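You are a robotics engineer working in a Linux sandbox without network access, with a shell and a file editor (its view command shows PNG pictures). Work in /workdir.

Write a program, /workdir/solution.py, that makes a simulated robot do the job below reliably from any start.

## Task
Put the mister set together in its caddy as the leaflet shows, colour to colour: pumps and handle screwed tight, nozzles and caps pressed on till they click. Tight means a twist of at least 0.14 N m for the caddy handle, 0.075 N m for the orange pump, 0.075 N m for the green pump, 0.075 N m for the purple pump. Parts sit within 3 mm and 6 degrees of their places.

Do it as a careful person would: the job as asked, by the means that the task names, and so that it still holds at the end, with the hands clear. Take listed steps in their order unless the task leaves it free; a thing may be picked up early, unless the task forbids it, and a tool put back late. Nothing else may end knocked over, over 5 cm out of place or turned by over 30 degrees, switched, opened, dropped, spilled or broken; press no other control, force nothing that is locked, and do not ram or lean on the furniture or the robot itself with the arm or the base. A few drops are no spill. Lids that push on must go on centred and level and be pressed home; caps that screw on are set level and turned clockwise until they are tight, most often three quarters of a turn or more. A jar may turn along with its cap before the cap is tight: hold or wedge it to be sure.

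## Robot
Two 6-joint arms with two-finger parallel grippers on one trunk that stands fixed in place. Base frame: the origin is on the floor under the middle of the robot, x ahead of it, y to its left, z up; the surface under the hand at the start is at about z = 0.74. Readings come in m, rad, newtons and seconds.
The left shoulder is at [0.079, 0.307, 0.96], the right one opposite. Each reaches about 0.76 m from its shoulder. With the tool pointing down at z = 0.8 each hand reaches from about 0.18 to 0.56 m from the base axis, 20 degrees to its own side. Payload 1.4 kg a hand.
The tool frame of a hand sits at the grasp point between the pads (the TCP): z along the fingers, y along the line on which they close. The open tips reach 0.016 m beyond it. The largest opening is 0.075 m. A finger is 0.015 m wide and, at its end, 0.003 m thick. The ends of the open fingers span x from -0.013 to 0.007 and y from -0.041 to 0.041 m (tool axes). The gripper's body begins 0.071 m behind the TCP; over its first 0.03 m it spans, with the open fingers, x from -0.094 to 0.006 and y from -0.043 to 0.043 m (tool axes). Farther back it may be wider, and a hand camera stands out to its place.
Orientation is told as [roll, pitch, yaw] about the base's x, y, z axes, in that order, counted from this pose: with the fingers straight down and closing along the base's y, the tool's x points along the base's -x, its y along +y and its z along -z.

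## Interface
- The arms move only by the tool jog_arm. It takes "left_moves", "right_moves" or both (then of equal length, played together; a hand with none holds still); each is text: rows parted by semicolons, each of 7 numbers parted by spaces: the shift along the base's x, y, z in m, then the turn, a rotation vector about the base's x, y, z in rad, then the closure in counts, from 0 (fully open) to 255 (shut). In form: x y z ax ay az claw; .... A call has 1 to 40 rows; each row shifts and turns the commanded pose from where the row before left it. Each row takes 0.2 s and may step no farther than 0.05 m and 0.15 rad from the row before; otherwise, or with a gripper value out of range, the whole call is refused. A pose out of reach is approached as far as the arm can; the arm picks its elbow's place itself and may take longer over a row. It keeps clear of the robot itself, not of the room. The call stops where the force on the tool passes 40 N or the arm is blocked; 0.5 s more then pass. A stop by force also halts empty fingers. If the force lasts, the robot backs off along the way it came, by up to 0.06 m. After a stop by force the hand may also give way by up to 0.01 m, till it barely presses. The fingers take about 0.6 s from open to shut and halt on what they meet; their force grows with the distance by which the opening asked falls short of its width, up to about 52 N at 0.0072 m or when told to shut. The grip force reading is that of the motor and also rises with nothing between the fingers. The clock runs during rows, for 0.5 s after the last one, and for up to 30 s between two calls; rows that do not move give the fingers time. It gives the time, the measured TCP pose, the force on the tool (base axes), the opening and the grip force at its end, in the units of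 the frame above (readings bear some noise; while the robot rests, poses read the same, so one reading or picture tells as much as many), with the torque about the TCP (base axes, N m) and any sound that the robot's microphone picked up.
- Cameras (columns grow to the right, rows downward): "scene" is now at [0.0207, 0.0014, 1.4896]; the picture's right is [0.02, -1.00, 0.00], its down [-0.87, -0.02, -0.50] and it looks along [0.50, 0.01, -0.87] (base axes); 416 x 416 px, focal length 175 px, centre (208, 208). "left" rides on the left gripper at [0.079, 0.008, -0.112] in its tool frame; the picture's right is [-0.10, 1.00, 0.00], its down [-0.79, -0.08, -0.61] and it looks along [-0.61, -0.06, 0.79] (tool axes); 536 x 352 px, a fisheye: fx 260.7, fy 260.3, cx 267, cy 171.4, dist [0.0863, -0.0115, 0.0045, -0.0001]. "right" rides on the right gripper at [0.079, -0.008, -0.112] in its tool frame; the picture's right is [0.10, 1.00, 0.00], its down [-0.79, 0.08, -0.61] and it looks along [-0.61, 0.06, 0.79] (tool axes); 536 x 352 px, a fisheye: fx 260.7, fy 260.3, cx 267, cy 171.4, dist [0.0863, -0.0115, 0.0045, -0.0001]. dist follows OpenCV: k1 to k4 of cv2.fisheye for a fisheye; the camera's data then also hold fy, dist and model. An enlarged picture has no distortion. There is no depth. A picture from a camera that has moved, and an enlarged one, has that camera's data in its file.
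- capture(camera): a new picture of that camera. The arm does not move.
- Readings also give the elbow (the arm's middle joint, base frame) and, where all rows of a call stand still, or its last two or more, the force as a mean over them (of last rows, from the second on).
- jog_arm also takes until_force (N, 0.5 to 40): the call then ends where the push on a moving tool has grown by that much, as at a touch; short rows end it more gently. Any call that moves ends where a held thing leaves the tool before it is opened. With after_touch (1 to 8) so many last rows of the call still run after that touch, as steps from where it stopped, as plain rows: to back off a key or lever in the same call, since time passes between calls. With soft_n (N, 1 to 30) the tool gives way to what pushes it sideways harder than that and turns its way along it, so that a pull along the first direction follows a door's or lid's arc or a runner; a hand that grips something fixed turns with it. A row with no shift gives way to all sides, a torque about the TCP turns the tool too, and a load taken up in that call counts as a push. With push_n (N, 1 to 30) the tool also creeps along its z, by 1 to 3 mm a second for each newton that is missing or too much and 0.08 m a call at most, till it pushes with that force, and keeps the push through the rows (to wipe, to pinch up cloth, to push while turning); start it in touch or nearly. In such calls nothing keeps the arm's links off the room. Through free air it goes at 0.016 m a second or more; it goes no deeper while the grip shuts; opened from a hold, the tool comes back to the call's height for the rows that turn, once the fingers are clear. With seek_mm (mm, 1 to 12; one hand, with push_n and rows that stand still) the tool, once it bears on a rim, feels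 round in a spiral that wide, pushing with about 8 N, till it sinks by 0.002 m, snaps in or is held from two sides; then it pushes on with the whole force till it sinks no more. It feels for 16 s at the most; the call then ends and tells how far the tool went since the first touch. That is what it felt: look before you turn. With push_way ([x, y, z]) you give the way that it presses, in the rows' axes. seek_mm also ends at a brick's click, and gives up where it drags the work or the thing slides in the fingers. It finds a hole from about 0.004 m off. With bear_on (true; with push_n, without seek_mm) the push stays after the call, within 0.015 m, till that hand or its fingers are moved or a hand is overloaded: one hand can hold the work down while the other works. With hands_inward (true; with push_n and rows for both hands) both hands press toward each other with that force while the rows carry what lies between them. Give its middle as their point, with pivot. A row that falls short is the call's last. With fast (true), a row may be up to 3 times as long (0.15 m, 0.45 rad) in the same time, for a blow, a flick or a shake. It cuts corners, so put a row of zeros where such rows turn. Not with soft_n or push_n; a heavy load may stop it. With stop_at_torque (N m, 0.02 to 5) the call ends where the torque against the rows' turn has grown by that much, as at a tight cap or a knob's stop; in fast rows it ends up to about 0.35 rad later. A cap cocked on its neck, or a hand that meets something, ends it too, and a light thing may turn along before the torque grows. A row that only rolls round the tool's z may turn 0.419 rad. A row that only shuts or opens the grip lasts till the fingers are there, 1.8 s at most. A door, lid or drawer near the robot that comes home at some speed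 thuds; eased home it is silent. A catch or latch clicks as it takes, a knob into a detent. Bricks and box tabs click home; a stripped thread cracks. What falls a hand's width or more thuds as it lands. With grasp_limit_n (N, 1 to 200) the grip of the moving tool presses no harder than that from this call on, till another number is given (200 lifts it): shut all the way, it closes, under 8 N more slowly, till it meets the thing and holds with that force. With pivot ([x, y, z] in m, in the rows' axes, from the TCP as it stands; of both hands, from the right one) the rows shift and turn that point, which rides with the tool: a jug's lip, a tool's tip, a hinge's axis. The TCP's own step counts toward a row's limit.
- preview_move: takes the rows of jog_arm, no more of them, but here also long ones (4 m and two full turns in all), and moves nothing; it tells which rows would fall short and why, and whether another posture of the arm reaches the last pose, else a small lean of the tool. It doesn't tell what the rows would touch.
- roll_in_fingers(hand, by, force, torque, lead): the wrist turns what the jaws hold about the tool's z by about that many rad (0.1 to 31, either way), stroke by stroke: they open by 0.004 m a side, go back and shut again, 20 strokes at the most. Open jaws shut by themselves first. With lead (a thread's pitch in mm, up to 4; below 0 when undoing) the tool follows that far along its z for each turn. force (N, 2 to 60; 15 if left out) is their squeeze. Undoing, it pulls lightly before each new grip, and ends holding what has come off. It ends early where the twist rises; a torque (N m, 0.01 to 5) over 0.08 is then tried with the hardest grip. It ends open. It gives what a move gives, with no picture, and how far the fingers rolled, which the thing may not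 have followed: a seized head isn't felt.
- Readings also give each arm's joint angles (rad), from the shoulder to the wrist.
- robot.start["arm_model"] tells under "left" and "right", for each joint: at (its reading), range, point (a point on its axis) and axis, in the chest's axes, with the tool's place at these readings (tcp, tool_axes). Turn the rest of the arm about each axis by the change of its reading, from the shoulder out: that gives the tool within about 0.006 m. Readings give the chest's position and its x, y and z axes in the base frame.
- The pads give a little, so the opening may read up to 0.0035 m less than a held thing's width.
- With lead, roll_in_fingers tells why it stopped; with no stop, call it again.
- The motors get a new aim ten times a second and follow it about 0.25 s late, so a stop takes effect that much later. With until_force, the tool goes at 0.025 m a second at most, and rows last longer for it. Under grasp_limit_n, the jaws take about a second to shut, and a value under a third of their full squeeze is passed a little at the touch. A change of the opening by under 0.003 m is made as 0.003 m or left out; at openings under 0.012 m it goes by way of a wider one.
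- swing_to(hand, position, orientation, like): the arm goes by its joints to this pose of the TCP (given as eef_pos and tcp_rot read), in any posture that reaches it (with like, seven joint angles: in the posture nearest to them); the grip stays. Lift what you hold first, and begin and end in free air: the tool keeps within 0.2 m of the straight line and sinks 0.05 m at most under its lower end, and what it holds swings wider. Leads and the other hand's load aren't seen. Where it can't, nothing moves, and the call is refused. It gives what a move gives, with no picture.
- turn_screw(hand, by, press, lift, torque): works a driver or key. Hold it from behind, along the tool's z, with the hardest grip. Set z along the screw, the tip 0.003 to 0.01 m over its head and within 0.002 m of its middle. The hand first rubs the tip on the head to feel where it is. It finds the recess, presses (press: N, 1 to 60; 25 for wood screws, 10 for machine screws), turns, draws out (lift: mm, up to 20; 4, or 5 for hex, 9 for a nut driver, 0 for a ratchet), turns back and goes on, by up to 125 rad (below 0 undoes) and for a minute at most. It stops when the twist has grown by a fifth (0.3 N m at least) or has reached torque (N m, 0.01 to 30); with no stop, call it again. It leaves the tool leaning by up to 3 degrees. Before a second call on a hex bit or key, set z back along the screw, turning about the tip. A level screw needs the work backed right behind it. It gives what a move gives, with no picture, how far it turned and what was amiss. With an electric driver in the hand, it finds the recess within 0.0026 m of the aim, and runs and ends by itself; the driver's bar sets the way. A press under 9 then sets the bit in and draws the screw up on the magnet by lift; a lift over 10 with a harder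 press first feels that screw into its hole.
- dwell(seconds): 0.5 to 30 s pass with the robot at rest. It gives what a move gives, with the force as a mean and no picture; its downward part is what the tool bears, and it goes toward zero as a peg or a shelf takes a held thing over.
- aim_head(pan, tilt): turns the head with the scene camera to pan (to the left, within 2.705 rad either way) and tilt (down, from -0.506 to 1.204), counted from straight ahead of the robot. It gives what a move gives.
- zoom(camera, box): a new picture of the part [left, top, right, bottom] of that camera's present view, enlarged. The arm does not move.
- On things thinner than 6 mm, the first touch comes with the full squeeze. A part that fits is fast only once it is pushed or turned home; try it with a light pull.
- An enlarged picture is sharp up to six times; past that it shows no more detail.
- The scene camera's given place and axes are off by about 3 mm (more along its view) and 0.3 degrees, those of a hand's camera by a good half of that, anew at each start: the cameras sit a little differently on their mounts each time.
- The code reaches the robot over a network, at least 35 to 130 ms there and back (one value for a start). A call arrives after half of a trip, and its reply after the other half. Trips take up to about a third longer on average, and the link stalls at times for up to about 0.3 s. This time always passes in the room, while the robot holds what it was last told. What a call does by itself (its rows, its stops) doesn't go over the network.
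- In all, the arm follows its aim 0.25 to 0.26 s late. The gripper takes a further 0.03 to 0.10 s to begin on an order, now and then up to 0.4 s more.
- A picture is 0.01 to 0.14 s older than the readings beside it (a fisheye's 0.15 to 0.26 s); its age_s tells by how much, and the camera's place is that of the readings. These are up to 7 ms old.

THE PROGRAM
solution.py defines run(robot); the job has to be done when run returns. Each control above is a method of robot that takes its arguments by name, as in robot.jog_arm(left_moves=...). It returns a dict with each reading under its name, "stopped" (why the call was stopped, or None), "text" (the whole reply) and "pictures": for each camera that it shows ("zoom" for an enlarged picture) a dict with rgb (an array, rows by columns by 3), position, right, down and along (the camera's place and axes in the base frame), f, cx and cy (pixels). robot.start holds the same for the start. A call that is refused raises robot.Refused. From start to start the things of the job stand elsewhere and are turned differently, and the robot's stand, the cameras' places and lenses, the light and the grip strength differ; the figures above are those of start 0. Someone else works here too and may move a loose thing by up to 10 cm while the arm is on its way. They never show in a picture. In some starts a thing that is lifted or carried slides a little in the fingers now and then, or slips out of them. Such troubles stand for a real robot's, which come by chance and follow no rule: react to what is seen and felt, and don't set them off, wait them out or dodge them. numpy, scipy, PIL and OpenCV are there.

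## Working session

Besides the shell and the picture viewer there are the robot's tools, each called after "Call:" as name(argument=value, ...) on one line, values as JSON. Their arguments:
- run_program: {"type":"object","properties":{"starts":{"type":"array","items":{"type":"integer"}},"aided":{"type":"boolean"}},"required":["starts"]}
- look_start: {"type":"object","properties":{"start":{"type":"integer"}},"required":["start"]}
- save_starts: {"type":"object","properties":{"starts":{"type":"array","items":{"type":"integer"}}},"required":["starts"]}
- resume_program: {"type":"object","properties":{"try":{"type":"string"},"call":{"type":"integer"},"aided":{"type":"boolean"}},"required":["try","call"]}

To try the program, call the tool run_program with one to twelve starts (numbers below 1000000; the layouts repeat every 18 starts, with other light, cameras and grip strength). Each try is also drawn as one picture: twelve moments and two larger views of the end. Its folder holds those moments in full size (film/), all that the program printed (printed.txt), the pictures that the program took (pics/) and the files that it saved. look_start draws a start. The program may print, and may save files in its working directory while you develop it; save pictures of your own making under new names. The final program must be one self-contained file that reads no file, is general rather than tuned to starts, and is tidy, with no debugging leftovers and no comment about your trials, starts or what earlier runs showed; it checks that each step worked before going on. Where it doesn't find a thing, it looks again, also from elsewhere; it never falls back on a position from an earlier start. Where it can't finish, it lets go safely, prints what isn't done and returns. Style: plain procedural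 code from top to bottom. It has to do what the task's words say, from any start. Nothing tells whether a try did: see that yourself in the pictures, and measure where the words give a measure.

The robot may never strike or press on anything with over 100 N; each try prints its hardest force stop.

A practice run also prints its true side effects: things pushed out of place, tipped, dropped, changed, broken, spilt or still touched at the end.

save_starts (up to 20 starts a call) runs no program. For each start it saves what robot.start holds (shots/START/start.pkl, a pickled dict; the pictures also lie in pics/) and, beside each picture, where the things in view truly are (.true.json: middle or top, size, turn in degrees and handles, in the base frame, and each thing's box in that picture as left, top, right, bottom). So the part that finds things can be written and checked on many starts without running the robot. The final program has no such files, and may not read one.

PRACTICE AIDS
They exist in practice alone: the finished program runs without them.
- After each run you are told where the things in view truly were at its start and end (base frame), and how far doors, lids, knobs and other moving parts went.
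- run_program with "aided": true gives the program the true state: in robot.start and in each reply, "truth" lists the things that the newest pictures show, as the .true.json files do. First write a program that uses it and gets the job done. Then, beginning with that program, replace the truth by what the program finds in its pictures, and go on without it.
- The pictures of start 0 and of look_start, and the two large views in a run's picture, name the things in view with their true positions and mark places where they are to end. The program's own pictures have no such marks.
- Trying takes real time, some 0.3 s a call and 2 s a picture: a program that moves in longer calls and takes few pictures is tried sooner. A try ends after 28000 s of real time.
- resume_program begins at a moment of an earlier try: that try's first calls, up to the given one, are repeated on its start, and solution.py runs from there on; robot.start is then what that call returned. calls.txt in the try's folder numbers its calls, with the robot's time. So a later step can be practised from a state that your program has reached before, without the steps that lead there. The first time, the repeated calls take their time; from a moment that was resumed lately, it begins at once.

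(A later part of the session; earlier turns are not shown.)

View /workdir/tmp/sheet.png

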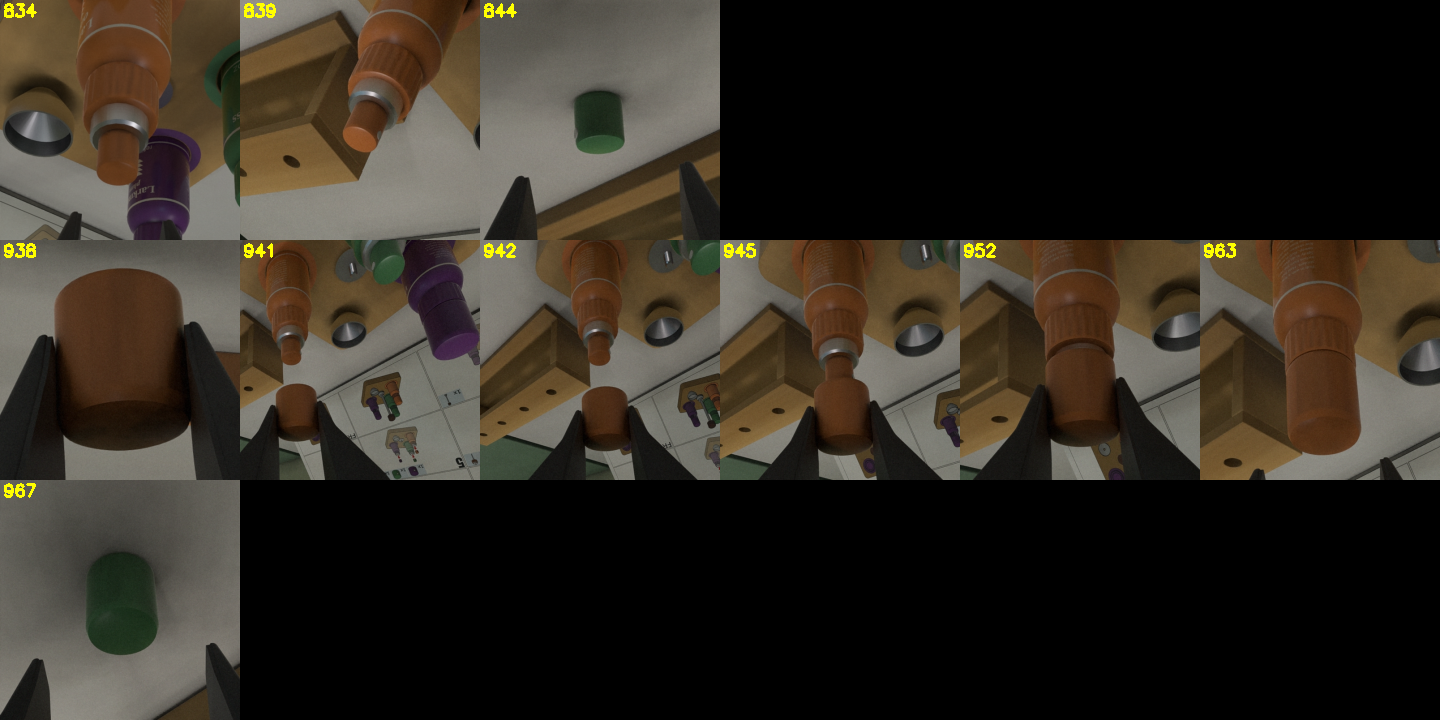

